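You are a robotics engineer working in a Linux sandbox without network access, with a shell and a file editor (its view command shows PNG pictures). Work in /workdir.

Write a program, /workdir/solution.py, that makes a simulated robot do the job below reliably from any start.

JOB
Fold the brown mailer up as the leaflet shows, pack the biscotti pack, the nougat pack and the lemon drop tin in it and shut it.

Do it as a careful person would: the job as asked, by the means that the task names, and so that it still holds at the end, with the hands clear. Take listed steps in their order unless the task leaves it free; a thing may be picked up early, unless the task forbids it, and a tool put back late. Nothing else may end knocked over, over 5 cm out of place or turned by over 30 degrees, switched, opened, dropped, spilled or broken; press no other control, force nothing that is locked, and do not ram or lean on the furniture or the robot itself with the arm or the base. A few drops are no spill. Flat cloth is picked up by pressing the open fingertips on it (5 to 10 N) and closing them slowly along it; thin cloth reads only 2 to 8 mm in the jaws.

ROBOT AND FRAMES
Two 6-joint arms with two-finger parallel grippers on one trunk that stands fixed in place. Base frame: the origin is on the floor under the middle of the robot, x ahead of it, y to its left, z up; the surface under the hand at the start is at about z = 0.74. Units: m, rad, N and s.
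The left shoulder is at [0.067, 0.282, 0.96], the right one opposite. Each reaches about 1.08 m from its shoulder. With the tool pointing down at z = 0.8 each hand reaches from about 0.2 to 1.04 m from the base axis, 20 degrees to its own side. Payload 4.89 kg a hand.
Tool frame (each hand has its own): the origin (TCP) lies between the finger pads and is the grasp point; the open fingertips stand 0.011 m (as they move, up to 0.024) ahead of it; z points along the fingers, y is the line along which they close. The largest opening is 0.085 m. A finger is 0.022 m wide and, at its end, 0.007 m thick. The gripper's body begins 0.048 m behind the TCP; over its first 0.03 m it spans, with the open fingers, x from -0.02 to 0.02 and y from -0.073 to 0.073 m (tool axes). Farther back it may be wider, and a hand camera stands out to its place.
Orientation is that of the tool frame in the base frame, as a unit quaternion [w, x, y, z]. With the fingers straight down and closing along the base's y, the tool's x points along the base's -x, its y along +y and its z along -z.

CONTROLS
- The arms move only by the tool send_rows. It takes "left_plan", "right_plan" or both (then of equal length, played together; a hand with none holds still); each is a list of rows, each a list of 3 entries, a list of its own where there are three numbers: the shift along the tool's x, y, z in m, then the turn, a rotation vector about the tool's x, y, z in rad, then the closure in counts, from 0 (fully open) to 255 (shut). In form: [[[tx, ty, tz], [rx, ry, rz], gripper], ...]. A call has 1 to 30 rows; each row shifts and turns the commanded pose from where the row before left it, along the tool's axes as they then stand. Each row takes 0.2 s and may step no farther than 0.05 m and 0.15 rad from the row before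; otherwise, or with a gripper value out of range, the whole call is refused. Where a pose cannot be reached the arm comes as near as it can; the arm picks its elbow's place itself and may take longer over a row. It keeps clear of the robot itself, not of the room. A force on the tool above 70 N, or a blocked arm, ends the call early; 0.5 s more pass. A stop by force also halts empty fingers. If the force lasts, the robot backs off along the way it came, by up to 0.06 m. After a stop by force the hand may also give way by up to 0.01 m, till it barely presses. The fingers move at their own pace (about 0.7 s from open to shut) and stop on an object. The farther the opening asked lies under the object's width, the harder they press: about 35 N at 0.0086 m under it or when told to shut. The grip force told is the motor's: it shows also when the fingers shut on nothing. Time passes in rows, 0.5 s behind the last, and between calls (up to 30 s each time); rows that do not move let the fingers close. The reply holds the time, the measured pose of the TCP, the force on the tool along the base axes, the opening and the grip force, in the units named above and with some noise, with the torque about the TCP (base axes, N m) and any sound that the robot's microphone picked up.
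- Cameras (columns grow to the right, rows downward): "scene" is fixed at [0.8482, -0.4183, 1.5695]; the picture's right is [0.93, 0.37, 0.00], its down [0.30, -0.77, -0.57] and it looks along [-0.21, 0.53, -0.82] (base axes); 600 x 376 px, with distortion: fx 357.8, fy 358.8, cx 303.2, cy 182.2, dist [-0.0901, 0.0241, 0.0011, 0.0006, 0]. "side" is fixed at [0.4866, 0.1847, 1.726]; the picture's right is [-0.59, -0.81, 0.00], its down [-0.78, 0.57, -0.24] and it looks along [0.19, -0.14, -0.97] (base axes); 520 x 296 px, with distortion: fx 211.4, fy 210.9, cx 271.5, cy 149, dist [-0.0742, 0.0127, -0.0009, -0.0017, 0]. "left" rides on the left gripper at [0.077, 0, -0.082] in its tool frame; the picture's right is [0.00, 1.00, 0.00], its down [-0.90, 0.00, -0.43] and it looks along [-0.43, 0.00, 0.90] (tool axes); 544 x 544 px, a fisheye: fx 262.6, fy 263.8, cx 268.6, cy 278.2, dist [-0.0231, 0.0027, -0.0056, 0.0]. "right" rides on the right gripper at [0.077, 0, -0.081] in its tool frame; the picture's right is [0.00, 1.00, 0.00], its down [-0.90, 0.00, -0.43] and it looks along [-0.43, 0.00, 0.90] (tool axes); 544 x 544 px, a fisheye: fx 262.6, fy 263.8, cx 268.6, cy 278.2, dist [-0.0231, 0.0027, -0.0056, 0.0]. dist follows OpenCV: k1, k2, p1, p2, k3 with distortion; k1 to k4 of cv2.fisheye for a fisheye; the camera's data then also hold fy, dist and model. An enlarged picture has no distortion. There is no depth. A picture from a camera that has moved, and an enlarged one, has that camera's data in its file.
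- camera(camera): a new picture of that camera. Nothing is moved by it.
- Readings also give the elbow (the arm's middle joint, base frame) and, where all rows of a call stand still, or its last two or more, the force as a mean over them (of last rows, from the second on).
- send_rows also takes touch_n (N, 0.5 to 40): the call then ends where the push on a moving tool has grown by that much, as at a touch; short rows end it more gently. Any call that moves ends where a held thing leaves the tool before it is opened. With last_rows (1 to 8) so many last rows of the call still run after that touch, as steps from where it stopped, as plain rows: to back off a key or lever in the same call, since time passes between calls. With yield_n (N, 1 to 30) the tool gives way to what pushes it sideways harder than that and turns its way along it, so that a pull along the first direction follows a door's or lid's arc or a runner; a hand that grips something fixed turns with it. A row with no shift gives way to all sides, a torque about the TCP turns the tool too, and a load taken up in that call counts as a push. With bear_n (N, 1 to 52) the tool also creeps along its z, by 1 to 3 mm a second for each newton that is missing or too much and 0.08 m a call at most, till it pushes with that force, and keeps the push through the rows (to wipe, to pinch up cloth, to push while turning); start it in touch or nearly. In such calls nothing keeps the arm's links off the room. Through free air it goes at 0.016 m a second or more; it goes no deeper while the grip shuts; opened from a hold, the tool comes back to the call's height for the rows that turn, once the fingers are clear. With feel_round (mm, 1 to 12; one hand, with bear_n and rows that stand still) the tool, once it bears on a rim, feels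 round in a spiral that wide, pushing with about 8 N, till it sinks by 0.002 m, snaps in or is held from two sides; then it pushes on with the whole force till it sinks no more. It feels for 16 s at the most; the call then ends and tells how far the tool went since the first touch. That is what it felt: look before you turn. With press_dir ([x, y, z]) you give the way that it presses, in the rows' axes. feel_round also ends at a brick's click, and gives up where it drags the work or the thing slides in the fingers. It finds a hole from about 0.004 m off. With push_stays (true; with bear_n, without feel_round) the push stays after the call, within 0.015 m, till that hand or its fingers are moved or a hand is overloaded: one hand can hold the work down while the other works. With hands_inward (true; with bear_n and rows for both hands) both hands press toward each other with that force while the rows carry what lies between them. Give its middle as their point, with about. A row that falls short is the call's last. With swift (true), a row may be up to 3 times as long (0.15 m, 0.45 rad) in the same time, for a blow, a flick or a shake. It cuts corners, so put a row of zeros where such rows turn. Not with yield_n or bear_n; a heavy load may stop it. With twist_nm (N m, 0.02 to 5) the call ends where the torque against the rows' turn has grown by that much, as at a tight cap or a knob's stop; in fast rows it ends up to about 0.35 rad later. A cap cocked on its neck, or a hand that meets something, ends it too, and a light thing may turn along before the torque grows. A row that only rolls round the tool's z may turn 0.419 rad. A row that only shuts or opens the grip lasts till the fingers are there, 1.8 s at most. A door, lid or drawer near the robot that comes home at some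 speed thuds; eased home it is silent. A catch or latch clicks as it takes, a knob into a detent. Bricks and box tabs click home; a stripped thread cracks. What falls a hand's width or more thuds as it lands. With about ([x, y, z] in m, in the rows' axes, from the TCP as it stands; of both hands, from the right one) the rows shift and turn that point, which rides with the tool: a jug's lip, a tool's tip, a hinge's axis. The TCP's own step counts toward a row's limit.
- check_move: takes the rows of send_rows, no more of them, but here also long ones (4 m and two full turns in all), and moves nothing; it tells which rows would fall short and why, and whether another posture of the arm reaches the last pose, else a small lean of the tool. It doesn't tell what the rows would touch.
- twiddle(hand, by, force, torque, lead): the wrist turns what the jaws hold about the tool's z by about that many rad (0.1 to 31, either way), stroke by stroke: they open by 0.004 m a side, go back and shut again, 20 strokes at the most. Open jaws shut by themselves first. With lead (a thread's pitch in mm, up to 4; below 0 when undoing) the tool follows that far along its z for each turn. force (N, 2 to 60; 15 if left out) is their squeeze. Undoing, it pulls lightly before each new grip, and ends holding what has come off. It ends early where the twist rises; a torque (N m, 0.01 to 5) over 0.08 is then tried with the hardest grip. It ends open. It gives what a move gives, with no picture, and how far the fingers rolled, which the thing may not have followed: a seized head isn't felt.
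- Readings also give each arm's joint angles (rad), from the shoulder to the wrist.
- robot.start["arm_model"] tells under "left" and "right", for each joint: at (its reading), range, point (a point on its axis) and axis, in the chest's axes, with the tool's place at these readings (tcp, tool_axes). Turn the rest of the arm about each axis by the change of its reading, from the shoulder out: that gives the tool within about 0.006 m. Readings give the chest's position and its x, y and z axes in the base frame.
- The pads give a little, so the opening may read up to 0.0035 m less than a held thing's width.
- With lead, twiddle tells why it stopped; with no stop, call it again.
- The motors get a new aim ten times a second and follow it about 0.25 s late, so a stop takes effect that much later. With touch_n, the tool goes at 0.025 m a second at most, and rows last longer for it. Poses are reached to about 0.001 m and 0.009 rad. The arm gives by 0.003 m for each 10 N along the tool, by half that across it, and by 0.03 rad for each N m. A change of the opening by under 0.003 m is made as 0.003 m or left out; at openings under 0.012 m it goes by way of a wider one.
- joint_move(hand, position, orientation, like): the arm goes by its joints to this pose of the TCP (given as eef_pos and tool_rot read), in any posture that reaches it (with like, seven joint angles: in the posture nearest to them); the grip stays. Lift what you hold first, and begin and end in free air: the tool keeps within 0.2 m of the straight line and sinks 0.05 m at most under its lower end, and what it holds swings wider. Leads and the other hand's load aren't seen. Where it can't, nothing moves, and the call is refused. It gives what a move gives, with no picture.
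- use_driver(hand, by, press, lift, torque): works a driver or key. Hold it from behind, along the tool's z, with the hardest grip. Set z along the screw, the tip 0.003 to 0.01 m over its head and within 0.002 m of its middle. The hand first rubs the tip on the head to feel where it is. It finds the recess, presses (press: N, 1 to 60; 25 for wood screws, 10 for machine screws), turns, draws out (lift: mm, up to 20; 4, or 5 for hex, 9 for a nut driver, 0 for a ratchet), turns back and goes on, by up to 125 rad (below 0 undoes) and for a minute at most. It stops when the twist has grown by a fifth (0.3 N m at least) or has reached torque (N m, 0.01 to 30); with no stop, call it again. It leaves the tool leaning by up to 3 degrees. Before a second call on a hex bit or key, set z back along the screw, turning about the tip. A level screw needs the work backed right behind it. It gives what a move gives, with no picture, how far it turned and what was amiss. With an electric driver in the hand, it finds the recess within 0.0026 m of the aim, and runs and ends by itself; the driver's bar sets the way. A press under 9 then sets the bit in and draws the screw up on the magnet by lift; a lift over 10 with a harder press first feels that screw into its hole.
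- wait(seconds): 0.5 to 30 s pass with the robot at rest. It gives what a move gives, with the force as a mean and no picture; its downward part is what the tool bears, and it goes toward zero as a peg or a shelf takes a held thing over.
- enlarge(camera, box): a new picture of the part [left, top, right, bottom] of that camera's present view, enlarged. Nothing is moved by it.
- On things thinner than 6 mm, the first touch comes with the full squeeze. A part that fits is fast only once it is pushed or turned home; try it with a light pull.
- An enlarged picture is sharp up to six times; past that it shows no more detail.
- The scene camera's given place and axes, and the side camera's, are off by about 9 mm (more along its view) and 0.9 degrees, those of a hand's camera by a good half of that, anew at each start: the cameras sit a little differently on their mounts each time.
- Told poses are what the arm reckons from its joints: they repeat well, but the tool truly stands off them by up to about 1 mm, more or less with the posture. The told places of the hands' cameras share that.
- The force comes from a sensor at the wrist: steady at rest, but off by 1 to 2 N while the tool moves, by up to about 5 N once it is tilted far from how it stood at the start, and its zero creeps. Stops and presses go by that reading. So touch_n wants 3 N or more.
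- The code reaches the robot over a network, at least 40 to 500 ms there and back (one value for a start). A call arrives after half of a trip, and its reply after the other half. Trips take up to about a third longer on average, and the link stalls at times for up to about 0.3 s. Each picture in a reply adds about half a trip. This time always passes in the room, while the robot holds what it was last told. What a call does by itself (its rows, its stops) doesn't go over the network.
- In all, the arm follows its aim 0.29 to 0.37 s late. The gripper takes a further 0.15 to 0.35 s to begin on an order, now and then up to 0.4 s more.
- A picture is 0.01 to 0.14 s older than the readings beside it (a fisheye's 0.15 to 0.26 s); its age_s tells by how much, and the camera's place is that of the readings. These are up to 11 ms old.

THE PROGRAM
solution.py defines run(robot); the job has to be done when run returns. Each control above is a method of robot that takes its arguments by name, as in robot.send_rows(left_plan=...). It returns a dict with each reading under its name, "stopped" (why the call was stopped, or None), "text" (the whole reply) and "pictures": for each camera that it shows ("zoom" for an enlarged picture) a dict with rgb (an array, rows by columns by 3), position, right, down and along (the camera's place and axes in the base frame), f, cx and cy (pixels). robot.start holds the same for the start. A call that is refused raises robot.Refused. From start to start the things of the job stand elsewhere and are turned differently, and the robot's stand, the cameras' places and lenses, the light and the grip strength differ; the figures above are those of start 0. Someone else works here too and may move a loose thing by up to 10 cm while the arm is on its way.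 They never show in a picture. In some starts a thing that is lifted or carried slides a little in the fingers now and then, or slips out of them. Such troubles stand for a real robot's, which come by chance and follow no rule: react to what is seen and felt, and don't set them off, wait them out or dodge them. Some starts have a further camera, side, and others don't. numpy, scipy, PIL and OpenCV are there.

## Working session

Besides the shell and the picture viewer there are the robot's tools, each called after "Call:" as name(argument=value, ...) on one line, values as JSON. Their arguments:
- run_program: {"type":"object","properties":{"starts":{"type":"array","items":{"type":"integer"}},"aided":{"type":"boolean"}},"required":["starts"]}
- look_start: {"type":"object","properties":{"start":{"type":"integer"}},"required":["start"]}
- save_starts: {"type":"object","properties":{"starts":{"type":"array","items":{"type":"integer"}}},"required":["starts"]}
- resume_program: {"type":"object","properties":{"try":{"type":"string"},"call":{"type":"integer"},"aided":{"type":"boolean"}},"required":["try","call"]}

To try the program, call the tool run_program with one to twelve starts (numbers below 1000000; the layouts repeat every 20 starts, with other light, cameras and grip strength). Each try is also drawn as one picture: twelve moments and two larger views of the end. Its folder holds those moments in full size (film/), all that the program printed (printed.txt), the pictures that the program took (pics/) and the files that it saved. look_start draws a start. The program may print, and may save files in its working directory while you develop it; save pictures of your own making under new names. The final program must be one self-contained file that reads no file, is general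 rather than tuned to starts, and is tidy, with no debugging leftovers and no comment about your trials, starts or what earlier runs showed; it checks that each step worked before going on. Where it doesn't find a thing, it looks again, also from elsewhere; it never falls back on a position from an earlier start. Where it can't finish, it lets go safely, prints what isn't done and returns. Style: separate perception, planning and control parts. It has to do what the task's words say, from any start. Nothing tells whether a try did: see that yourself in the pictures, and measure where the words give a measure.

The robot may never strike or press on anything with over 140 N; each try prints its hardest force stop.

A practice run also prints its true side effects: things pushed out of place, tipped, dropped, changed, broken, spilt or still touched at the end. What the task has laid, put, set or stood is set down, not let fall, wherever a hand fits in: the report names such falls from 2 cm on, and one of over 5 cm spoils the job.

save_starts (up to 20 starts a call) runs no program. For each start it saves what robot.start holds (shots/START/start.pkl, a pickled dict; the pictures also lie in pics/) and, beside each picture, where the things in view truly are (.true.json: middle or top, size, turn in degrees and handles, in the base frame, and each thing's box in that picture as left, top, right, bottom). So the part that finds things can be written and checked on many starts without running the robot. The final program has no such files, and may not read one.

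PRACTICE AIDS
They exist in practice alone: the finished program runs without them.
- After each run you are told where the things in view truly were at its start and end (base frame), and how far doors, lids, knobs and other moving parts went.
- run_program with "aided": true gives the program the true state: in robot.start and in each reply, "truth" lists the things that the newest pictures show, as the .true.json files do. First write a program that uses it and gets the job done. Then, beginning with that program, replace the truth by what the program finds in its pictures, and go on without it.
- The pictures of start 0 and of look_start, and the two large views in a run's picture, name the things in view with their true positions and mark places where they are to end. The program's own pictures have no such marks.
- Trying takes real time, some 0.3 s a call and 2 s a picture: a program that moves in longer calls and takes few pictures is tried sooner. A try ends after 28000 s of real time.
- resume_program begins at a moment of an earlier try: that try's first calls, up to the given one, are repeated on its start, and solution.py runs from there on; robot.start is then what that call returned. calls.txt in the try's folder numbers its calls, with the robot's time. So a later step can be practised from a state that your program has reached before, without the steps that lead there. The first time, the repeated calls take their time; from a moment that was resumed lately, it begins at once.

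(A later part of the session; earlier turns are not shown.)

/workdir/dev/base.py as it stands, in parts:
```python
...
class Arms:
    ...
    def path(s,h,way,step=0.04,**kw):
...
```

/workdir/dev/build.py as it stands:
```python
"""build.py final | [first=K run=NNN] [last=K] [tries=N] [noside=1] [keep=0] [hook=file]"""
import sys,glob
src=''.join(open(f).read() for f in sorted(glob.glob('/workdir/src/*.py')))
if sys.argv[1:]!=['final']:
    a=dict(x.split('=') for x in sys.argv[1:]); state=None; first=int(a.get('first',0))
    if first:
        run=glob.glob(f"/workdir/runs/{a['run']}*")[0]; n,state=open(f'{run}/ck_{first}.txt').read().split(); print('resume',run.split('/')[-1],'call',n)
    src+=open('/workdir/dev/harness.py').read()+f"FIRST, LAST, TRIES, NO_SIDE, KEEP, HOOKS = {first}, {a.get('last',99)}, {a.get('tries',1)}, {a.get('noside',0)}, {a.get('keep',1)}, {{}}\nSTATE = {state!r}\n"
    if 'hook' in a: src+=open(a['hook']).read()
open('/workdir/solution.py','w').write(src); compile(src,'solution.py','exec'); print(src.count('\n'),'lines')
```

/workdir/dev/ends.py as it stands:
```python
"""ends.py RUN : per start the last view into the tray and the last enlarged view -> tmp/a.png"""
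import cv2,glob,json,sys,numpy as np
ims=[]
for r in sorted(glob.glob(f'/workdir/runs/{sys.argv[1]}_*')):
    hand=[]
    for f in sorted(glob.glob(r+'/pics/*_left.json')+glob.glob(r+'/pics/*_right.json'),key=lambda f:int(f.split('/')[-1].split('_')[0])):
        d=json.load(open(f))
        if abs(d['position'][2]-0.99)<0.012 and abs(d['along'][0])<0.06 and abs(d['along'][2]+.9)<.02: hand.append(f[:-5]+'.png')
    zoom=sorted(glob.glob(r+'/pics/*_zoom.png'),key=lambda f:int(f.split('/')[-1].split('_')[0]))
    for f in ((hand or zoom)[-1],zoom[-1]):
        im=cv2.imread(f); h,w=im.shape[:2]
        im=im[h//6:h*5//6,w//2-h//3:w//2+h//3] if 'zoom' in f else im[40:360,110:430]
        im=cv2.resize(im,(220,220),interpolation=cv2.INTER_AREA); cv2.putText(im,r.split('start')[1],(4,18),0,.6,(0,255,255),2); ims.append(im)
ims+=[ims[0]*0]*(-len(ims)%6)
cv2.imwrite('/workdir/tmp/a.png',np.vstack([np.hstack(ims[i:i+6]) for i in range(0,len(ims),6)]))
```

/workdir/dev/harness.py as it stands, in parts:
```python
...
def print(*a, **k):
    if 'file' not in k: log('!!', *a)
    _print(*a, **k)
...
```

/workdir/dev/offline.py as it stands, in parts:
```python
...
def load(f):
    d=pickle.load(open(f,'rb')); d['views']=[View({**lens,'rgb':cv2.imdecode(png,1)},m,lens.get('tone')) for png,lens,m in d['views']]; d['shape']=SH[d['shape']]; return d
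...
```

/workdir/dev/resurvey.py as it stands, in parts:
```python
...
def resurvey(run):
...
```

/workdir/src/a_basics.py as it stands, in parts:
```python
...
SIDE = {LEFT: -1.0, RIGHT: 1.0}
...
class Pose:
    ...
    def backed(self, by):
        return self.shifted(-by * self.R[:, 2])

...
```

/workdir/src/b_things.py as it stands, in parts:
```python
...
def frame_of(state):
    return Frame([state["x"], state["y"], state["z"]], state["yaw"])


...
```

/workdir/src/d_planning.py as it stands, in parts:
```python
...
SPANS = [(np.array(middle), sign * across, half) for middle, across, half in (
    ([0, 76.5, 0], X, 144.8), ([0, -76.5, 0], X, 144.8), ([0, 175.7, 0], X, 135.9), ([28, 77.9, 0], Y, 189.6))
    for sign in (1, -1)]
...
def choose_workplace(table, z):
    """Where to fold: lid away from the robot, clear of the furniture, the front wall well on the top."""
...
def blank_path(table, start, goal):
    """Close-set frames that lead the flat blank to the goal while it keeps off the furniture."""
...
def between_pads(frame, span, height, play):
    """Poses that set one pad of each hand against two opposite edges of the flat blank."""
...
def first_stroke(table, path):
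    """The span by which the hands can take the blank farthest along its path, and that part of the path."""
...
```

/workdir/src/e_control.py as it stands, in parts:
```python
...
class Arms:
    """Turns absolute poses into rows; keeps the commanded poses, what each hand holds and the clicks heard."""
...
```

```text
truly, at the end (base frame, m): brown mailer middle [0.51, -0.023, 0.741], turned -85.0 degrees; biscotti pack middle [0.507, 0.0, 0.754], turned 95.0 degrees; brown mailer inside top [0.514, -0.023, 0.743], turned -85.0 degrees; nougat pack middle [0.506, 0.0, 0.774], turned -85.0 degrees; lemon drop tin middle [0.514, -0.082, 0.753], turned -142.0 degrees; brown mailer left wall top middle [0.502, 0.071, 0.799], turned to 93.4 degrees (shut 90.0, open 0.0); brown mailer right wall top middle [0.518, -0.118, 0.799], turned to 91.3 degrees (shut 90.0, open 0.0); brown mailer right front ear middle [0.487, -0.121, 0.769], turned to 89.5 degrees (shut 90.0, open 0.0); brown mailer left outer wall middle [0.502, 0.075, 0.771], turned to 89.5 degrees (shut 90.0, open 0.0); brown mailer right outer wall middle [0.518, -0.122, 0.771], turned to 89.5 degrees (shut 90.0, open 0.0); brown mailer left front ear middle [0.472, 0.069, 0.769], turned to 89.5 degrees (shut 90.0, open 0.0); brown mailer left lid wing middle [0.504, 0.064, 0.776], turned to 89.0 degrees (shut 90.0, open 0.0); brown mailer left inner wall middle [0.502, 0.068, 0.771], turned to 85.9 degrees (shut 90.0, open 0.0); brown mailer right lid wing middle [0.518, -0.11, 0.776], turned to 89.8 degrees (shut 90.0, open 0.0); brown mailer right inner wall middle [0.518, -0.114, 0.771], turned to 88.0 degrees (shut 90.0, open 0.0); brown mailer left back ear middle [0.532, 0.074, 0.769], turned to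 89.5 degrees (shut 90.0, open 0.0)
truly, parts that move: brown mailer right lid wing turns from 90 (shut) to 0 (open) degrees: 0 at the start, 0 to 152 on the way, 89.8 at the end; brown mailer tuck flap turns from 90 (shut) to 0 (open) degrees: -0 at the start, -1.2 to 119.7 on the way, 88.3 at the end; brown mailer lid turns from 90 (shut) to 0 (open) degrees: -0 at the start, -38.2 to 91.3 on the way, 91.2 at the end; brown mailer right back ear turns from 90 (shut) to 0 (open) degrees: 0 at the start, -0.9 to 144 on the way, 89.5 at the end; brown mailer left inner wall turns from 90 (shut) to 0 (open) degrees: 0 at the start, -1.3 to 99.5 on the way, 85.9 at the end; brown mailer left wall top turns from 90 (shut) to 0 (open) degrees: 0 at the start, -1.7 to 98.2 on the way, 93.4 at the end; brown mailer back wall turns from 90 (shut) to 0 (open) degrees: -0 at the start, -0 to 91.2 on the way, 91.1 at the end; brown mailer left back ear turns from 90 (shut) to 0 (open) degrees: 0 at the start, -0.9 to 149.6 on the way, 89.5 at the end
While trying to roll and lock the left wall: the side wall slipped from the right hand.
While trying to pack the biscotti pack: the biscotti pack slipped from the left hand.
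While trying to pack the nougat pack: the nougat pack slipped from the left hand.
While trying to pack the lemon drop tin: the lemon drop tin slipped from the right hand.
The mailer is folded, packed and shut.

start 1039: the program ran to its end; ended at 880 s after 569 calls; force stops 0; side effects: none; picture: runs/076_start1039/film.png
truly, at the start (base frame, m): brown mailer middle [0.616, -0.067, 0.741], turned -93.0 degrees; biscotti pack middle [0.58, 0.219, 0.751], turned -58.0 degrees; brown mailer inside top [0.62, -0.068, 0.743], turned -93.0 degrees; nougat pack middle [0.767, 0.113, 0.749], turned 177.0 degrees; lemon drop tin middle [0.811, -0.312, 0.75], turned 165.0 degrees; brown mailer left inner wall middle [0.627, 0.124, 0.741], turned to 0.0 degrees (shut 90.0, open 0.0); brown mailer left front ear middle [0.541, 0.056, 0.741], turned to -0.0 degrees (shut 90.0, open 0.0); brown mailer left wall top middle [0.625, 0.092, 0.741], turned to 0.0 degrees (shut 90.0, open 0.0); brown mailer left outer wall middle [0.623, 0.06, 0.741], turned to -0.0 degrees (shut 90.0, open 0.0); brown mailer left back ear middle [0.704, 0.047, 0.741], turned to 0.0 degrees (shut 90.0, open 0.0); brown mailer front wall middle [0.533, -0.063, 0.741], turned to 0.0 degrees (shut 90.0, open 0.0); brown mailer right inner wall middle [0.606, -0.259, 0.741], turned to 0.0 degrees (shut 90.0, open 0.0); brown mailer right wall top middle [0.607, -0.227, 0.741], turned to 0.0 degrees (shut 90.0, open 0.0); brown mailer right front ear middle [0.528, -0.181, 0.741], turned to -0.0 degrees (shut 90.0, open 0.0); brown mailer right outer wall middle [0.609, -0.195, 0.741], turned to -0.0 degrees (shut 90.0, open 0.0); brown mailer back wall middle [0.699, -0.072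, 0.741], turned to -0.0 degrees (shut 90.0, open 0.0)
truly, at the end (base frame, m): brown mailer middle [0.569, -0.004, 0.741], turned -89.0 degrees; biscotti pack middle [0.567, 0.022, 0.754], turned -89.0 degrees; brown mailer inside top [0.573, -0.004, 0.743], turned -89.0 degrees; nougat pack middle [0.567, 0.021, 0.774], turned 91.0 degrees; lemon drop tin middle [0.569, -0.062, 0.753], turned -156.0 degrees; brown mailer right wall top middle [0.571, -0.099, 0.799], turned to 92.8 degrees (shut 90.0, open 0.0); brown mailer left wall top middle [0.567, 0.092, 0.799], turned to 93.2 degrees (shut 90.0, open 0.0); brown mailer right front ear middle [0.54, -0.099, 0.769], turned to 89.5 degrees (shut 90.0, open 0.0); brown mailer right outer wall middle [0.571, -0.102, 0.771], turned to 89.5 degrees (shut 90.0, open 0.0); brown mailer left outer wall middle [0.567, 0.095, 0.771], turned to 89.5 degrees (shut 90.0, open 0.0); brown mailer left front ear middle [0.536, 0.091, 0.769], turned to 89.5 degrees (shut 90.0, open 0.0); brown mailer right lid wing middle [0.571, -0.091, 0.776], turned to 88.9 degrees (shut 90.0, open 0.0); brown mailer left lid wing middle [0.568, 0.084, 0.776], turned to 88.9 degrees (shut 90.0, open 0.0); brown mailer right inner wall middle [0.571, -0.095, 0.771], turned to 86.5 degrees (shut 90.0, open 0.0); brown mailer left inner wall middle [0.567, 0.088, 0.771], turned to 86.1 degrees (shut 90.0, open 0.0); brown mailer left back ear middle [0.597, 0.092, 0.769], turned to 89.5 degrees (shut 90.0, open 0.0)
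truly, parts that move: brown mailer left inner wall turns from 90 (shut) to 0 (open) degrees: 0 at the start, -1.1 to 109.2 on the way, 86.1 at the end; brown mailer left front ear turns from 90 (shut) to 0 (open) degrees: -0 at the start, -8.3 to 149.7 on the way, 89.5 at the end; brown mailer left wall top turns from 90 (shut) to 0 (open) degrees: 0 at the start, -1.6 to 98.2 on the way, 93.2 at the end; brown mailer left outer wall turns from 90 (shut) to 0 (open) degrees: -0 at the start, -5.7 to 90.4 on the way, 89.5 at the end; brown mailer left back ear turns from 90 (shut) to 0 (open) degrees: 0 at the start, -1 to 146.1 on the way, 89.5 at the end; brown mailer front wall turns from 90 (shut) to 0 (open) degrees: 0 at the start, 0 to 140.4 on the way, 89.3 at the end; brown mailer right inner wall turns from 90 (shut) to 0 (open) degrees: 0 at the start, 0 to 110.1 on the way, 86.5 at the end; brown mailer right wall top turns from 90 (shut) to 0 (open) degrees: 0 at the start, 0 to 95 on the way, 92.8 at the end
While trying to pack the lemon drop tin: the lemon drop tin slipped from the right hand.
The mailer is folded, packed and shut.
```

```bash
cd /workdir; python3 dev/ends.py 076; tail -32 runs/076_start1028/calls.txt | cut -c1-260; ls runs/076_start1028; ls -d runs/*start*8 | tail
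```

```text
88 143.0 s send_rows
89 144.3 s send_rows
90 146.2 s send_rows
91 149.7 s send_rows
92 149.9 s camera
93 150.3 s camera
94 150.6 s enlarge
95 151.0 s enlarge
96 154.6 s send_rows
97 155.9 s send_rows
98 157.8 s send_rows
99 161.2 s send_rows
100 161.4 s camera
101 161.8 s camera
102 162.2 s enlarge
103 162.5 s enlarge
104 166.1 s send_rows
105 167.4 s send_rows
106 169.3 s send_rows
107 172.8 s send_rows
108 173.0 s camera
109 173.3 s camera
110 173.7 s enlarge
111 174.0 s enlarge
112 177.5 s send_rows
113 178.8 s send_rows
114 180.8 s send_rows
115 184.2 s send_rows
116 184.5 s camera
117 184.8 s camera
118 185.2 s enlarge
119 185.5 s enlarge
calls.txt
film
film.png
pics
printed.txt
solution.py
runs/049_start18
runs/053_start18
runs/053_start8
runs/063_start208
runs/064_start208
runs/065_start228
runs/065_start238
runs/067_start1008
runs/072_start1018
runs/076_start1028
```

View /workdir/tmp/a.png

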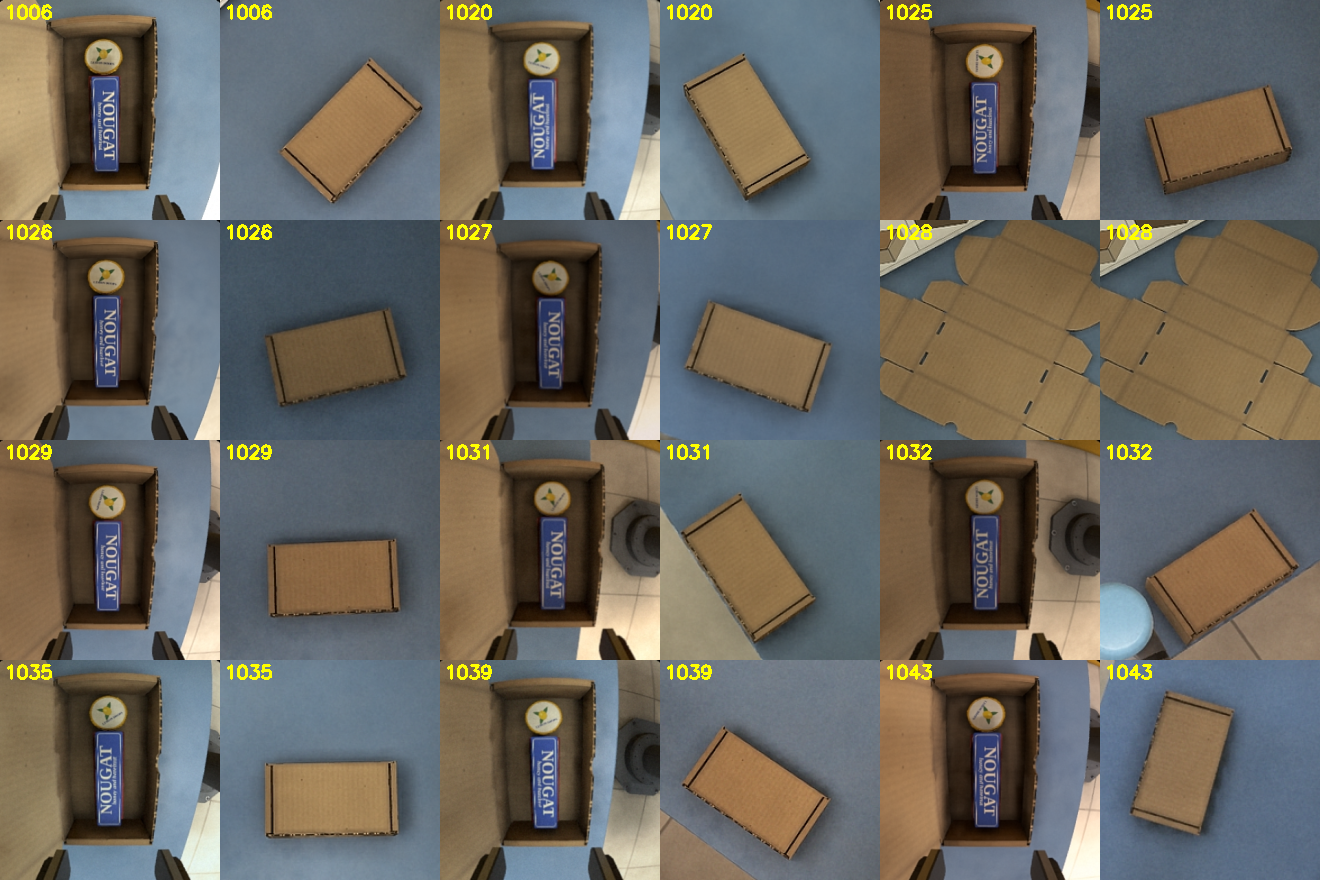

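View /workdir/runs/076_start1028/film.png

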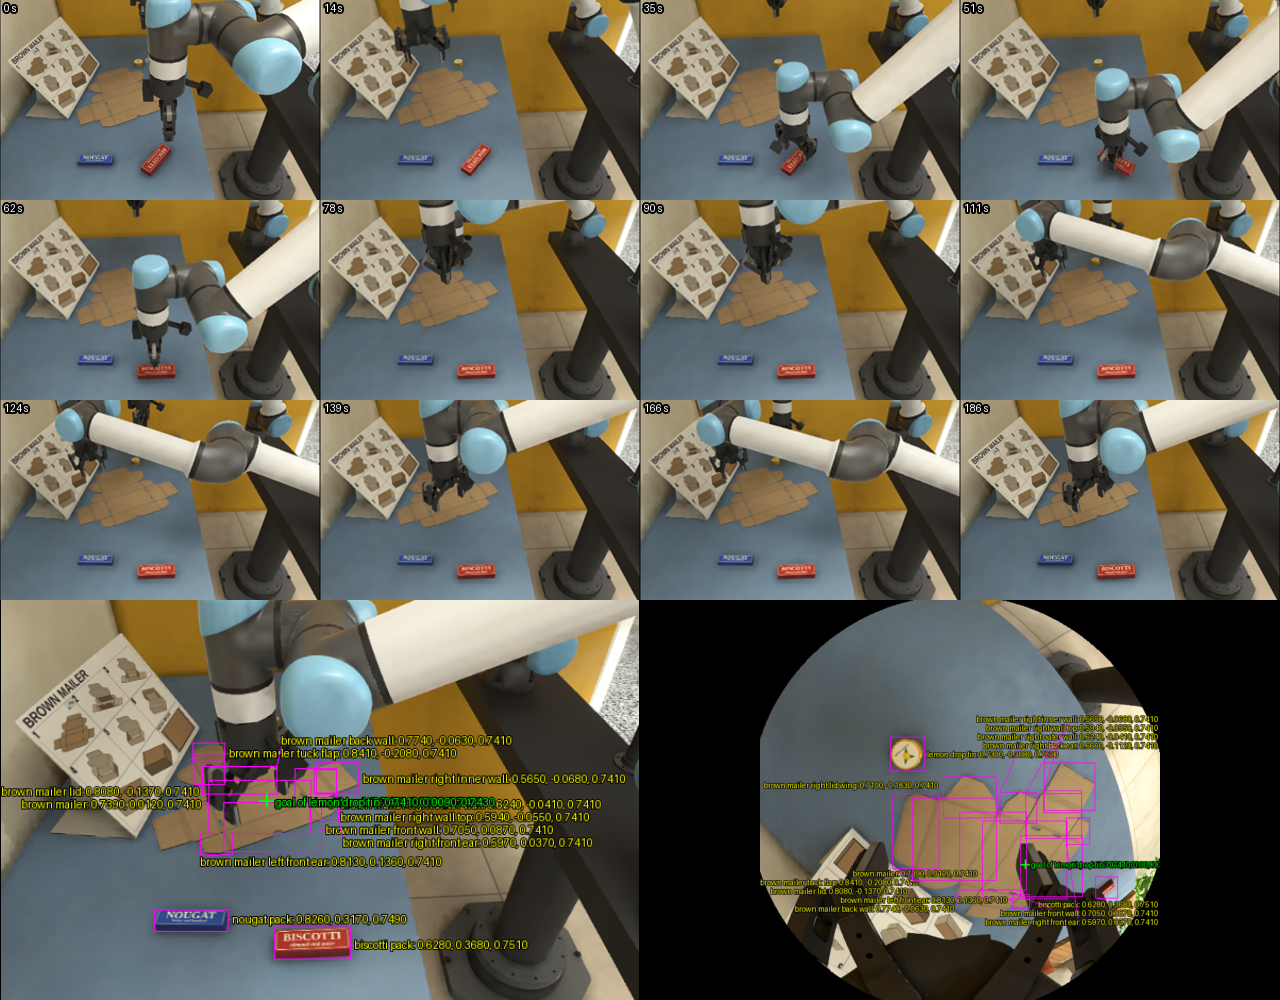

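```bash
cd /workdir && cat dev/mc.py; cat dev/dry.py | head -60; cat > /tmp/t.py <<'EOF'
exec(open('/workdir/dev/resurvey.py').read())
runs=[f.split('survey_')[1][:-4] for f in sorted(glob.glob('/workdir/tmp/survey_*'))]+['076_start1028']
out=[]
for r in runs:
    t,b,g=resurvey(r); w=choose_workplace(t,740); span,fr=first_stroke(t,blank_path(t,frame_of(b),w))
    k=[i for i,s in enumerate(SPANS) if s is span][0]
    far=max(np.hypot(*(p.backed(300).p[:2]-[67,-SIDE[h]*282])) for f in fr for h,p in between_pads(f,span,70,6).items())
    out.append((round(far),r[9:],k,len(fr)))
print(sorted(out)[-14:])
EOF
python3 /tmp/t.py
```

```text
"""mc.py [n] : the blank's strokes and the parking from random starts"""
exec(open('/workdir/dev/resurvey.py').read())
from multiprocessing import Pool
runs=sorted((f.split('survey_')[1][:-4] for f in glob.glob('/workdir/tmp/survey_0[67][72]_start1*')),key=lambda r:int(r.split('start')[1])%20)
def one(run):
    t,blank,goods=resurvey(run); w=choose_workplace(t,740); rng=np.random.default_rng(1); f0=frame_of(blank); res={'near':[], 'any':[]}; bad=[]
    for kind in res:
        while len(res[kind])<int((sys.argv[1:] or [12])[0]):
            yaw=f0.yaw+(rng.uniform(-15,15) if kind=='near' else rng.uniform(-180,180))
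            f=Frame(f0.point(45*Y)+turn(Z,rng.uniform(0,360))@X*rng.uniform(0,100)-turn(Z,yaw)@Y*45,yaw)
            if t.to_fixed(f.point(MAILER.rim)).min()<3 or t.to_edge(f.point(45*Y))[0]<90: continue
            n=0; s=f
            while not f.near(w,15,4) and n<9:
                span,frames=first_stroke(t,blank_path(t,f,w))
                if len(frames)<2: n=99; bad.append((run,s,f)); break
                f=Frame(frames[-1].origin+rng.normal(0,2,3)*[1,1,0],frames[-1].yaw+rng.normal(0,1)); n+=1
            res[kind].append(n)
    print(run[4:],w.origin[:2],{k:''.join('X' if n==99 else str(n) for n in v) for k,v in res.items()},flush=True)
    return [cv2.resize(chart(t,[(s,(0,255,255)),(f,(255,0,255))]),(262,210)) for _,s,f in bad[:2]]
cv2.setNumThreads(1)
with Pool(2) as p: ims=sum(p.map(one,runs),[])
if ims: grid(ims[:18],6)
"""dry.py x [x..] : runs the folding steps without a robot and checks the joints' reach along all paths"""
import glob,pickle,sys
for _f in sorted(glob.glob('/workdir/src/*.py')): exec(open(_f).read())
start=pickle.load(open('/workdir/shots/0/start.pkl','rb')); J=[0,1,3,4,5,6]
class Arm:
    def __init__(s,h):
        m=start['arm_model'][h]; s.at,s.rng,s.P,s.A=(np.array(m[k])[J] for k in ('at','range','point','axis')); s.P=s.P*1000+960*Z; s.tcp=np.array(m['tcp'])*1000+960*Z; s.R=np.array(m['tool_axes']).T; s.q=s.at.copy()
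    def fk(s,q):
        R,t,ax=np.eye(3),np.zeros(3),[]
        for p,a,d in zip(s.P,s.A,q-s.at):
            ax.append((R@p+t,R@a)); Q=turn(a,np.degrees(d)); R,t=R@Q,t+R@(p-Q@p)
        return R@s.tcp+t,R@s.R,ax
    def ik(s,pose):
        for _ in range(40):
            p,R,ax=s.fk(s.q); e=np.r_[pose.p-p,200*Rotation.from_matrix(pose.R@R.T).as_rotvec()]
            if np.linalg.norm(e)<.3: break
            Jm=np.array([np.r_[np.cross(a,p-o),200*a] for o,a in ax]).T
            s.q=np.clip(s.q+np.clip(np.linalg.solve(Jm.T@Jm+20*np.eye(6),Jm.T@e),-.2,.2),*s.rng.T)
        s.low=min(o[2] for o,_ in ax[2:])
        return np.linalg.norm(e)
class R0: start=start; Refused=KeyError
class Dry(Arms):
    def __init__(s): s.aim={}; super().__init__(R0); s.arm={h:Arm(h) for h in HANDS}; s.rec=[]
    def send(s,tracks,**o):
        fr=sys._getframe(1)
        while type(fr.f_locals.get('self')).__name__!='DJob': fr=fr.f_back
        for h,ps in tracks.items():
            for p in ps: a=s.arm[h]; e=a.ik(p); s.rec.append((fr.f_code.co_name,h,e,a.q.copy(),a.low))
            s.aim[h]=ps[-1]
        s.clicks=2
    def reaches(s,*a): return True
    def resync(s,h): pass
    def wait(s,t): pass
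    def check_holds(s): pass
    def pinch(s,h,t,*a): s.grip(h,0); s.holds[h]=t
    def clasp(s,h,t,w): s.grip(h,w); s.holds[h]=t
    def feel(s,h,d): return 740
    def force(s,h): return 10*Z
    def opening(s,h): return max(9,s.aim[h].opening) if h in s.aim else 85
class DJob(Job):
    def look(s,*a,**k):
        if 50<s.angle('back')<70: s.mailer['back']=58
Eyes=lambda r:None
for x,y in [(list(map(float,a.split(',')))+[0])[:2] for a in sys.argv[1:]]:
    j=DJob(R0); j.arms=Dry(); j.workplace=Frame([x,y,740],-90); j.mailer=state_of(j.workplace); out=[]
    for k,(what,step,_) in enumerate(j.plan()):
        if k<2 or 'pack' in what: continue
        j.arms.rec=[]
        try: step()
        except Trouble as t: out.append(f'{k}:{t}')
        for key in dict.fromkeys(r[:2] for r in j.arms.rec):
            rs=[r for r in j.arms.rec if r[:2]==key]; q=np.array([r[3] for r in rs]); rng=j.arms.arm[key[1]].rng; m=np.minimum(q-rng[:,0],rng[:,1]-q).min(0); e=max(r[2] for r in rs)
            if e>1 or m.min()<.2 or m[2]<.45 or np.abs(np.sin(q[:,4])).min()<.2: out.append(f'{k}:{key[0]}/{key[1][0]} j{m.argmin()+1} {m.min():.2f}'+(f' SHORT{e:.0f}' if e>1 else '')+(' sing' if np.abs(np.sin(q[:,4])).min()<.2 else ''))
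    print(x,y,'; '.join(out))
[(759, '211', 1, 10), (760, '1011', 1, 10), (761, '231', 1, 10), (782, '227', 6, 53), (783, '1007', 6, 53), (796, '216', 1, 11), (797, '1016', 1, 11), (798, '236', 1, 11), (802, '1000', 6, 53), (802, '200', 6, 53), (886, '1028', 1, 29), (887, '1008', 1, 29), (887, '208', 1, 29), (887, '228', 1, 29)]
```

```bash
cd /workdir && cat dev/harness.py; cat > /tmp/hook.py <<'EOF'
_fs=first_stroke
def first_stroke(table,path):
    r=_fs(table,path); print('span',[i for i,s in enumerate(SPANS) if s is r[0]],len(r[1]),len(path),path[0].origin,path[0].yaw,path[-1].origin,{h:p.p.round() for h,p in between_pads(path[0],r[0],70,6).items()}); return r
_sd=Arms.send
def _send(self,tracks,**o):
    try: return _sd(self,tracks,**o)
    except Trouble:
        print(self.reply['text']); raise
Arms.send=_send
EOF
python3 dev/build.py last=1 hook=/tmp/hook.py
```

```text
# ---- DEV HARNESS ----
import sys, pickle, base64, zlib, time, traceback
np.set_printoptions(precision=1, suppress=True, linewidth=220)
_log = open('log.txt', 'w')
def log(*a): print(*a, file=_log, flush=True)
def V(v, d=0): return '[' + ' '.join(f'{x:.{d}f}' for x in v) + ']'
NAMES = {'front wall': 'front', 'back wall': 'back', 'lid': 'lid', 'tuck flap': 'tuck'}
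for _h in HANDS:
    NAMES.update({f'{_h} outer wall': f'{_h} outer', f'{_h} wall top': f'{_h} top', f'{_h} inner wall': f'{_h} inner', f'{_h} front ear': f'{_h} front ear',
                  f'{_h} back ear': f'{_h} back ear', f'{_h} lid wing': f'{_h} wing'})
def short(n): return ''.join({'left': 'L', 'right': 'R', 'front': 'f', 'back': 'b', 'ear': 'E', 'outer': 'out', 'inner': 'in', 'wing': 'W'}.get(w, w) for w in n.split())
SHAPES = {s.name: s for s in GOODS}
class Spy:
    def __init__(s, robot, n):
        s.r, s.n, s.Refused, s.T, s.said, s.job, s.pics, s.where = robot, n, robot.Refused, {}, {}, None, 0, {}
        s.start = dict(robot.start); s.note(robot.start); s.time = robot.start.get('time', 0)
        if not all(c in (s.start.get('pictures') or {}) for c in ('scene', 'left', 'right')):
            s.start['pictures'] = {c: s.camera(camera=c)['pictures'][c] for c in CAMERAS}
        if NO_SIDE: s.start['pictures'] = {c: p for c, p in s.start['pictures'].items() if c != 'side'}
    def note(s, r):
        for t in r.get('truth') or []: s.T[t['name'].replace('brown mailer ', '')] = t
    def truth(s, name='brown mailer'):
        if name not in s.T: return None
        t = s.T[name]; st = dict(x=t['centre'][0] * 1000, y=t['centre'][1] * 1000, z=t['foot_top_z'][0] * 1000, yaw=t['yaw'], tilt=t['tilt'])
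        if name == 'brown mailer': st.update({NAMES.get(n, n): t['now'] for n, t in s.T.items() if 'now' in t})
        return st
    def __getattr__(s, name):
        def f(**k):
            r = getattr(s.r, name)(**k); s.n += 1; s.note(r); s.time = r.get('time', s.time); s.pics += len(r.get('pictures') or {})
            if name in ('send_rows', 'wait'): s.line(name, k, r)
            return r
        return f
    def line(s, name, k, r):
        fr, chain = sys._getframe(2), []
        while fr:
            if type(fr.f_locals.get('self')).__name__ in ('Job', 'Arms') and fr.f_code.co_name not in ('send', 'move', 'go', 'shift', 'attempt', '<lambda>'): chain.append(fr.f_code.co_name)
            fr = fr.f_back
        job = s.job; B = frame_of(job.mailer) if job and job.mailer else Frame([0, 0, 740], 0)
        out = f"{s.n:3d} {'<'.join(chain[:2])}"
        for h in HANDS:
            F = B.R.T @ np.array(r[h + '_contact_force'])
            if h + '_plan' in k:
                w, x, y, z = r[h + '_tool_rot']; p = Pose(np.array(r[h + '_eef_pos']) * 1000, Rotation.from_quat([x, y, z, w]).as_matrix(), r[h + '_opening'] * 1000)
                out += f" {h[0].upper()}{V(B.local(p.tip()), 1 if 'feel' in chain else 0)}w{p.opening:.0f}"
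                if 'clasp' in chain: out += f" g{r[h + '_finger_force']:.0f}"
            if 'shut_lid' in chain: out += f" {h[0].upper()}F{V(F, 2)}"
            elif np.linalg.norm(F) > 3.5: out += f" {h[0].upper()}F{V(F)}"
        t = s.truth()
        if t:
            box = f"box{V(B.local([t['x'], t['y'], 0])[:2])}{wrap(t['yaw'] - B.yaw):.0f}" + (f" tilt{t['tilt']}" if t['tilt'] else '')
            if box.replace('-0', '0') != s.said.get('box'): out += ' ' + box.replace('-0', '0'); s.said['box'] = box.replace('-0', '0')
            for n in NAMES.values():
                if n in t and abs(t[n] - s.said.get(n, 0)) > 2: out += f' {short(n)}={t[n]:.0f}'; s.said[n] = t[n]
        for n in SHAPES:
            g = s.truth(n)
            if g and (n not in s.where or np.linalg.norm(s.where[n] - [g['x'], g['y'], g['z']]) > 2):
                s.where[n] = np.array([g['x'], g['y'], g['z']]); out += f" {n[:3]}{V(B.local(s.where[n]))}{wrap(g['yaw'] - B.yaw, 180):.0f}" + (f" tilt{g['tilt']}" if g['tilt'] else '')
        if r.get('stopped') and 'as much as' not in r['stopped']: out += ' STOP ' + r['stopped'].split('):')[-1][:70]
        for line in r.get('text', '').split('\n'):
            if any(w in line for w in ('heard', 'short by')) and line != r.get('stopped'): out += ' NOTE ' + line[:150]
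        log(out)
LOOKS = []
_follow, _find, _calibrate = follow, find, Eyes.calibrate
def errs(st, t, names=(), per=360):
    if not t or st is None: return str(st and V([st['x'], st['y'], st['yaw']], 1))
    return 'err' + V([*(turn(Z, t['yaw']).T @ [st['x'] - t['x'], st['y'] - t['y'], 0])[:2], wrap(st['yaw'] - t['yaw'], per)], 1) + ''.join(f" {short(n)}={st.get(n, 0):.0f}/{t.get(n, np.nan):.0f}" for n in names)
def keep(kind, shape, state, views, extra):
    LOOKS.append(dict(kind=kind, call=S.n, shape=shape.name, state=state and dict(state), truth=S.truth(shape.name if shape is not MAILER else 'brown mailer'), extra=extra,
                      views=[(cv2.imencode('.png', v.lens['rgb'])[1], {'tone': v.tone, **{k: x for k, x in v.lens.items() if k != 'rgb'}}, v.mount.copy()) for v in views]))
    pickle.dump(LOOKS.pop(), open(f'look_{S.n:04d}_{kind}_{shape.name[:3]}.pkl', 'wb'))
def follow(shape, state, views, angles):
    if KEEP: keep('follow', shape, state, views, angles)
    t0 = time.process_time(); st = _follow(shape, state, views, angles); t1 = time.process_time(); own, bare = sum(v.shares(shape, st) for v in views)
    log(f"{S.n:3d}   LOOK {shape.name[:3]}", errs(st, S.truth(shape.name if shape is not MAILER else 'brown mailer'), angles, shape.period), *([] if S.T else [f'{short(n)}={st[n]:.0f}' for n in angles]), f'bare{bare / max(own, 1):.2f} {t1 - t0:.1f}s')
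    return st
def find(shape, views, z, region):
    if KEEP: keep('find', shape, None, views, (z, np.packbits(region)))
    t0 = time.process_time(); st = _find(shape, views, z, region)
    log(f"{S.n:3d}   FIND {shape.name[:3]}", errs(st, S.truth(shape.name if shape is not MAILER else 'brown mailer'), (), shape.period), f'{time.process_time() - t0:.1f}s'); return st
_confirm = confirm
def confirm(shape, state, views, **k):
    if KEEP: keep('confirm', shape, state, views, k)
    st = _confirm(shape, state, views, **k); log(f"{S.n:3d}   CONF {shape.name[:3]}", errs(st, S.truth(shape.name), (), shape.period)); return st
def calibrate(self, blank, views, cameras, *a):
    if KEEP: keep('calib' + cameras[0], MAILER, blank, views, cameras)
    st = _calibrate(self, blank, views, cameras, *a); log(f'{S.n:3d}   CALIB', errs(st, S.truth()), *[c + V(self.mounts[c], 1) for c in cameras]); return st
Eyes.calibrate = calibrate
def dump(job):
    d = {k: v for k, v in vars(job).items() if k not in ('faults', 'arms', 'eyes', 'table', 'goods', 'packed', 'workplace')}
    d.update(goods={s.name: st for s, st in job.goods.items()}, packed=[s.name for s in job.packed], workplace=job.workplace and state_of(job.workplace),
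             table=job.table and [np.packbits(m).tobytes() for m in (job.table.bare, job.table.top, job.table.fixed)], mounts={c: m.tolist() for c, m in job.eyes.mounts.items()},
             aim={h: (p.p.tolist(), p.R.tolist(), p.opening) for h, p in job.arms.aim.items()}, holds=job.arms.holds, n=S.n, tones={c: v.tone for c, v in job.eyes.first.items()})
    return base64.b64encode(zlib.compress(pickle.dumps(d))).decode()
def restore(job, d):
    for c, t in d.pop('tones', {}).items():
        if c in job.eyes.first: job.eyes.first[c].tone = t
    for c, m in d.pop('mounts').items():
        if c in job.eyes.mounts: job.eyes.mounts[c][:] = m
    job.arms.aim = {h: Pose(*p) for h, p in d.pop('aim').items()}; job.arms.holds = d.pop('holds'); d.pop('n')
    job.goods = {SHAPES[n]: st for n, st in d.pop('goods').items()}; job.packed = [SHAPES[n] for n in d.pop('packed')]; job.workplace = frame_of(d.pop('workplace'))
    t = job.table = Table.__new__(Table); t.bare, t.top, t.fixed = (np.unpackbits(np.frombuffer(m, np.uint8)).reshape(GRID_SIZE) > 0 for m in d.pop('table'))
    t.to_fixed, t.to_edge = distance_to(t.fixed), distance_to(~t.top); vars(job).update(d)
_print = print
def print(*a, **k):
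    if 'file' not in k: log('!!', *a)
    _print(*a, **k)
def run(robot):
    global S, CAMERAS
    d = STATE and pickle.loads(zlib.decompress(base64.b64decode(STATE))); CAMERAS = list(d['mounts']) if d else []
    S = Spy(robot, d['n'] if d else 0); job = S.job = Job(S)
    if d: restore(job, d)
    try:
        for k, (what, step, folds) in enumerate(job.plan()):
            if not FIRST <= k <= LAST: continue
            open(f'ck_{k}.txt', 'w').write(f'{S.n} ' + dump(job)); log(f'== {k} {what} (call {S.n}, {S.time:.0f} s)')
            if k in HOOKS: HOOKS[k](job)
            if not job.attempt(what, step, folds, TRIES): log('== FAILED', k); return
        open(f'ck_{LAST + 1}.txt', 'w').write(f'{S.n} ' + dump(job)); log(f'== END (call {S.n}, {S.time:.0f} s)')
    except Exception:
        log('== CRASH', traceback.format_exc()[-1500:])
1892 lines
```

Call:
run_program(starts=[1028], aided=true)

```text
start 1028: the program ran to its end; ended at 108 s after 64 calls; force stops 0; side effects: none; picture: runs/077_start1028/film.png
truly, at the start (base frame, m): brown mailer middle [0.739, 0.012, 0.741], turned -155.0 degrees; biscotti pack middle [0.627, 0.322, 0.751], turned 53.0 degrees; brown mailer inside top [0.741, 0.009, 0.743], turned -155.0 degrees; nougat pack middle [0.826, 0.317, 0.749], turned 178.0 degrees; lemon drop tin middle [0.714, -0.289, 0.75], turned 39.0 degrees; brown mailer right lid wing middle [0.71, -0.183, 0.741], turned to 0.0 degrees (shut 90.0, open 0.0); brown mailer right back ear middle [0.666, -0.112, 0.741], turned to 0.0 degrees (shut 90.0, open 0.0); brown mailer lid middle [0.808, -0.137, 0.741], turned to -0.0 degrees (shut 90.0, open 0.0); brown mailer tuck flap middle [0.841, -0.208, 0.741], turned to -0.0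 degrees (shut 90.0, open 0.0); brown mailer right wall top middle [0.594, -0.055, 0.741], turned to 0.0 degrees (shut 90.0, open 0.0); brown mailer right inner wall middle [0.565, -0.068, 0.741], turned to 0.0 degrees (shut 90.0, open 0.0); brown mailer right outer wall middle [0.624, -0.041, 0.741], turned to -0.0 degrees (shut 90.0, open 0.0); brown mailer back wall middle [0.774, -0.063, 0.741], turned to -0.0 degrees (shut 90.0, open 0.0); brown mailer right front ear middle [0.597, 0.037, 0.741], turned to -0.0 degrees (shut 90.0, open 0.0); brown mailer left lid wing middle [0.907, -0.092, 0.741], turned to 0.0 degrees (shut 90.0, open 0.0); brown mailer front wall middle [0.705, 0.087, 0.741], turned to 0.0 degrees (shut 90.0, open 0.0)
truly, at the end (base frame, m): brown mailer middle [0.739, 0.012, 0.741], turned -155.0 degrees; biscotti pack middle [0.628, 0.368, 0.751], turned 180.0 degrees; brown mailer inside top [0.741, 0.009, 0.743], turned -155.0 degrees; nougat pack middle [0.826, 0.317, 0.749], turned 178.0 degrees; lemon drop tin middle [0.729, -0.308, 0.75], turned -7.0 degrees; brown mailer right lid wing middle [0.71, -0.183, 0.741], turned to 0.0 degrees (shut 90.0, open 0.0); brown mailer right back ear middle [0.666, -0.112, 0.741], turned to 0.0 degrees (shut 90.0, open 0.0); brown mailer tuck flap middle [0.841, -0.208, 0.741], turned to -0.0 degrees (shut 90.0, open 0.0); brown mailer lid middle [0.808, -0.137, 0.741], turned to -0.0 degrees (shut 90.0, open 0.0); brown mailer left front ear middle [0.813, 0.136, 0.741], turned to -0.0 degrees (shut 90.0, open 0.0); brown mailer front wall middle [0.705, 0.087, 0.741], turned to 0.0 degrees (shut 90.0, open 0.0); brown mailer back wall middle [0.774, -0.063, 0.741], turned to -0.0 degrees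 (shut 90.0, open 0.0); brown mailer right outer wall middle [0.624, -0.041, 0.741], turned to -0.0 degrees (shut 90.0, open 0.0); brown mailer right wall top middle [0.594, -0.055, 0.741], turned to 0.0 degrees (shut 90.0, open 0.0); brown mailer right inner wall middle [0.565, -0.068, 0.741], turned to 0.0 degrees (shut 90.0, open 0.0); brown mailer right front ear middle [0.597, 0.037, 0.741], turned to -0.0 degrees (shut 90.0, open 0.0)
truly, parts that move: brown mailer right lid wing turns from 90 (shut) to 0 (open) degrees: 0 at the start, 0 to 0 on the way, 0 at the end; brown mailer right back ear turns from 90 (shut) to 0 (open) degrees: 0 at the start, 0 to 0 on the way, 0 at the end; brown mailer lid turns from 90 (shut) to 0 (open) degrees: -0 at the start, -0 to -0 on the way, -0 at the end; brown mailer tuck flap turns from 90 (shut) to 0 (open) degrees: -0 at the start, -0 to -0 on the way, -0 at the end; brown mailer right wall top turns from 90 (shut) to 0 (open) degrees: 0 at the start, 0 to 0 on the way, 0 at the end; brown mailer right inner wall turns from 90 (shut) to 0 (open) degrees: 0 at the start, 0 to 0 on the way, 0 at the end; brown mailer right outer wall turns from 90 (shut) to 0 (open) degrees: -0 at the start, -0 to -0 on the way, -0 at the end; brown mailer back wall turns from 90 (shut) to 0 (open) degrees: -0 at the start, -0 to -0 on the way, -0 at the end
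span [1] 29 29 [738.8  12.1 739.5] 204.70982267771154 [615.    0.  739.5] {'left': array([881.,  -7., 831.]), 'right': array([ 661., -108.,  831.])}
time: 98.9
left_eef_pos: [0.8569, 0.026, 0.9135]
left_tool_rot: [-0.022, 0.521, 0.852, -0.038]
left_contact_force: [0.5, 0.2, 0.0]
left_ft_torque: [-0.02, 0.07, 0.01]
left_opening: 0.0644
left_finger_force: 0.0
left_joint angles: [0.29, 1.311, 0.0, 0.023, 1.271, 1.508, -0.81]
left_elbow: [0.4521, 0.2958, 1.0691]
left hand out of reach, approached as far as the arm can: row 9 (row 9: joint 3 at its end (1 is at the shoulder); short by 0.005 m and 0.0 rad)
right_eef_pos: [0.6757, -0.1525, 0.898]
right_tool_rot: [0.023, 0.428, 0.903, 0.036]
right_contact_force: [0.0, -0.6, -0.5]
right_ft_torque: [0.1, -0.01, 0.01]
right_opening: 0.0644
right_finger_force: 0.1
right_joint angles: [0.197, 0.496, 0.0, 1.618, 2.192, 1.541, 1.084]
right_elbow: [0.2571, -0.373, 1.3341]
left joints allow a turn about the tool's z of: [2.094, -3.84]
right joints allow a turn about the tool's z of: [1.92, -4.014]
chest position: [0.0, -0.0001, 0.9599]
chest axes: [[1.0, -0.0001, -0.0001], [0.0001, 1.0, 0.0], [0.0001, 0.0, 1.0]]
While trying to bring the blank to the workplace: a pose is out of reach.
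time: 100.2
left_eef_pos: [0.8558, 0.028, 0.9272]
left_tool_rot: [-0.019, 0.521, 0.852, -0.036]
left_contact_force: [0.1, 0.0, -0.6]
left_ft_torque: [0.0, 0.04, 0.0]
left_opening: 0.0644
left_finger_force: 0.1
left_joint angles: [0.29, 1.285, 0.0, 0.045, 1.272, 1.511, -0.81]
left_elbow: [0.449, 0.2969, 1.0798]
left hand out of reach, approached as far as the arm can: row 2 (row 2: joint 3 at its end (1 is at the shoulder); short by 0.015 m and 0.0 rad)
right_eef_pos: [0.6758, -0.1524, 0.8979]
right_tool_rot: [0.022, 0.428, 0.903, 0.035]
right_contact_force: [-0.2, -0.8, -0.3]
right_ft_torque: [0.13, -0.03, 0.02]
right_opening: 0.0644
right_finger_force: 0.1
right_joint angles: [0.199, 0.496, 0.0, 1.618, 2.192, 1.541, 1.086]
right_elbow: [0.2571, -0.373, 1.3341]
left joints allow a turn about the tool's z of: [2.094, -3.84]
chest position: [-0.0001, -0.0001, 0.9599]
chest axes: [[1.0, 0.0, 0.0], [0.0, 1.0, 0.0], [0.0, 0.0, 1.0]]
```

```bash
cd /workdir && cat > /tmp/t.py <<'EOF'
import pickle,glob,numpy as np
np.set_printoptions(precision=3,suppress=True,linewidth=200)
rows=[]
for f in sorted(glob.glob('/workdir/shots/*/start.pkl'),key=lambda f:(int(f.split('/')[-2])%20,int(f.split('/')[-2]))):
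    s=pickle.load(open(f,'rb')); n=int(f.split('/')[-2]); m=s['arm_model']
    rows.append([n,*m['left']['point'][0],*m['right']['point'][0],*s['chest position'],*m['left']['axis'][0]])
rows=np.array(rows)
print(rows.min(0));print(rows.max(0)); print(rows[rows[:,0]%20==8]); print(rows[rows[:,0]%20==0])
print(m['left'].keys()); print(np.array(m['left']['point'])); print(np.array(m['left']['range']))
EOF
python3 /tmp/t.py
```

```text
[ 0.    0.06  0.42  0.    0.06 -0.42  0.   -0.   -0.    0.96  0.    0.   -1.  ]
[359.     0.06   0.42   0.     0.06  -0.42   0.     0.     0.     0.96   0.     0.    -1.  ]
[[  8.     0.06   0.42   0.     0.06  -0.42   0.    -0.    -0.     0.96   0.     0.    -1.  ]
 [208.     0.06   0.42   0.     0.06  -0.42   0.    -0.     0.     0.96   0.     0.    -1.  ]
 [308.     0.06   0.42   0.     0.06  -0.42   0.     0.    -0.     0.96   0.     0.    -1.  ]
 [328.     0.06   0.42   0.     0.06  -0.42   0.    -0.     0.     0.96   0.     0.    -1.  ]
 [348.     0.06   0.42   0.     0.06  -0.42   0.     0.     0.     0.96   0.     0.    -1.  ]]
[[  0.     0.06   0.42   0.     0.06  -0.42   0.     0.    -0.     0.96   0.     0.    -1.  ]
 [200.     0.06   0.42   0.     0.06  -0.42   0.    -0.     0.     0.96   0.     0.    -1.  ]
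 [300.     0.06   0.42   0.     0.06  -0.42   0.     0.     0.     0.96   0.     0.    -1.  ]
 [320.     0.06   0.42   0.     0.06  -0.42   0.     0.    -0.     0.96   0.     0.    -1.  ]
 [340.     0.06   0.42   0.     0.06  -0.42   0.     0.    -0.     0.96   0.     0.    -1.  ]]
dict_keys(['at', 'range', 'point', 'axis', 'slides', 'tcp', 'tool_axes'])
[[0.06  0.42  0.   ]
 [0.05  0.282 0.   ]
 [0.05  0.282 0.   ]
 [0.178 0.405 0.408]
 [0.565 0.377 0.348]
 [0.555 0.25  0.348]
 [0.655 0.243 0.248]]
[[-2.967  2.967]
 [-1.658  1.955]
 [ 0.     0.   ]
 [ 0.035  2.862]
 [-1.152  4.765]
 [-2.967  2.967]
 [-3.054  3.054]]
```

Call:
save_starts(starts=[1028,1008,1003])

```text
shots/1028: start.pkl, pics/000_scene.true.json, pics/000_right.true.json, pics/000_left.true.json, pics/000_side.true.json
shots/1008: start.pkl, pics/000_scene.true.json, pics/000_right.true.json, pics/000_left.true.json, pics/000_side.true.json
shots/1003: start.pkl, pics/000_scene.true.json, pics/000_right.true.json, pics/000_left.true.json, pics/000_side.true.json
```

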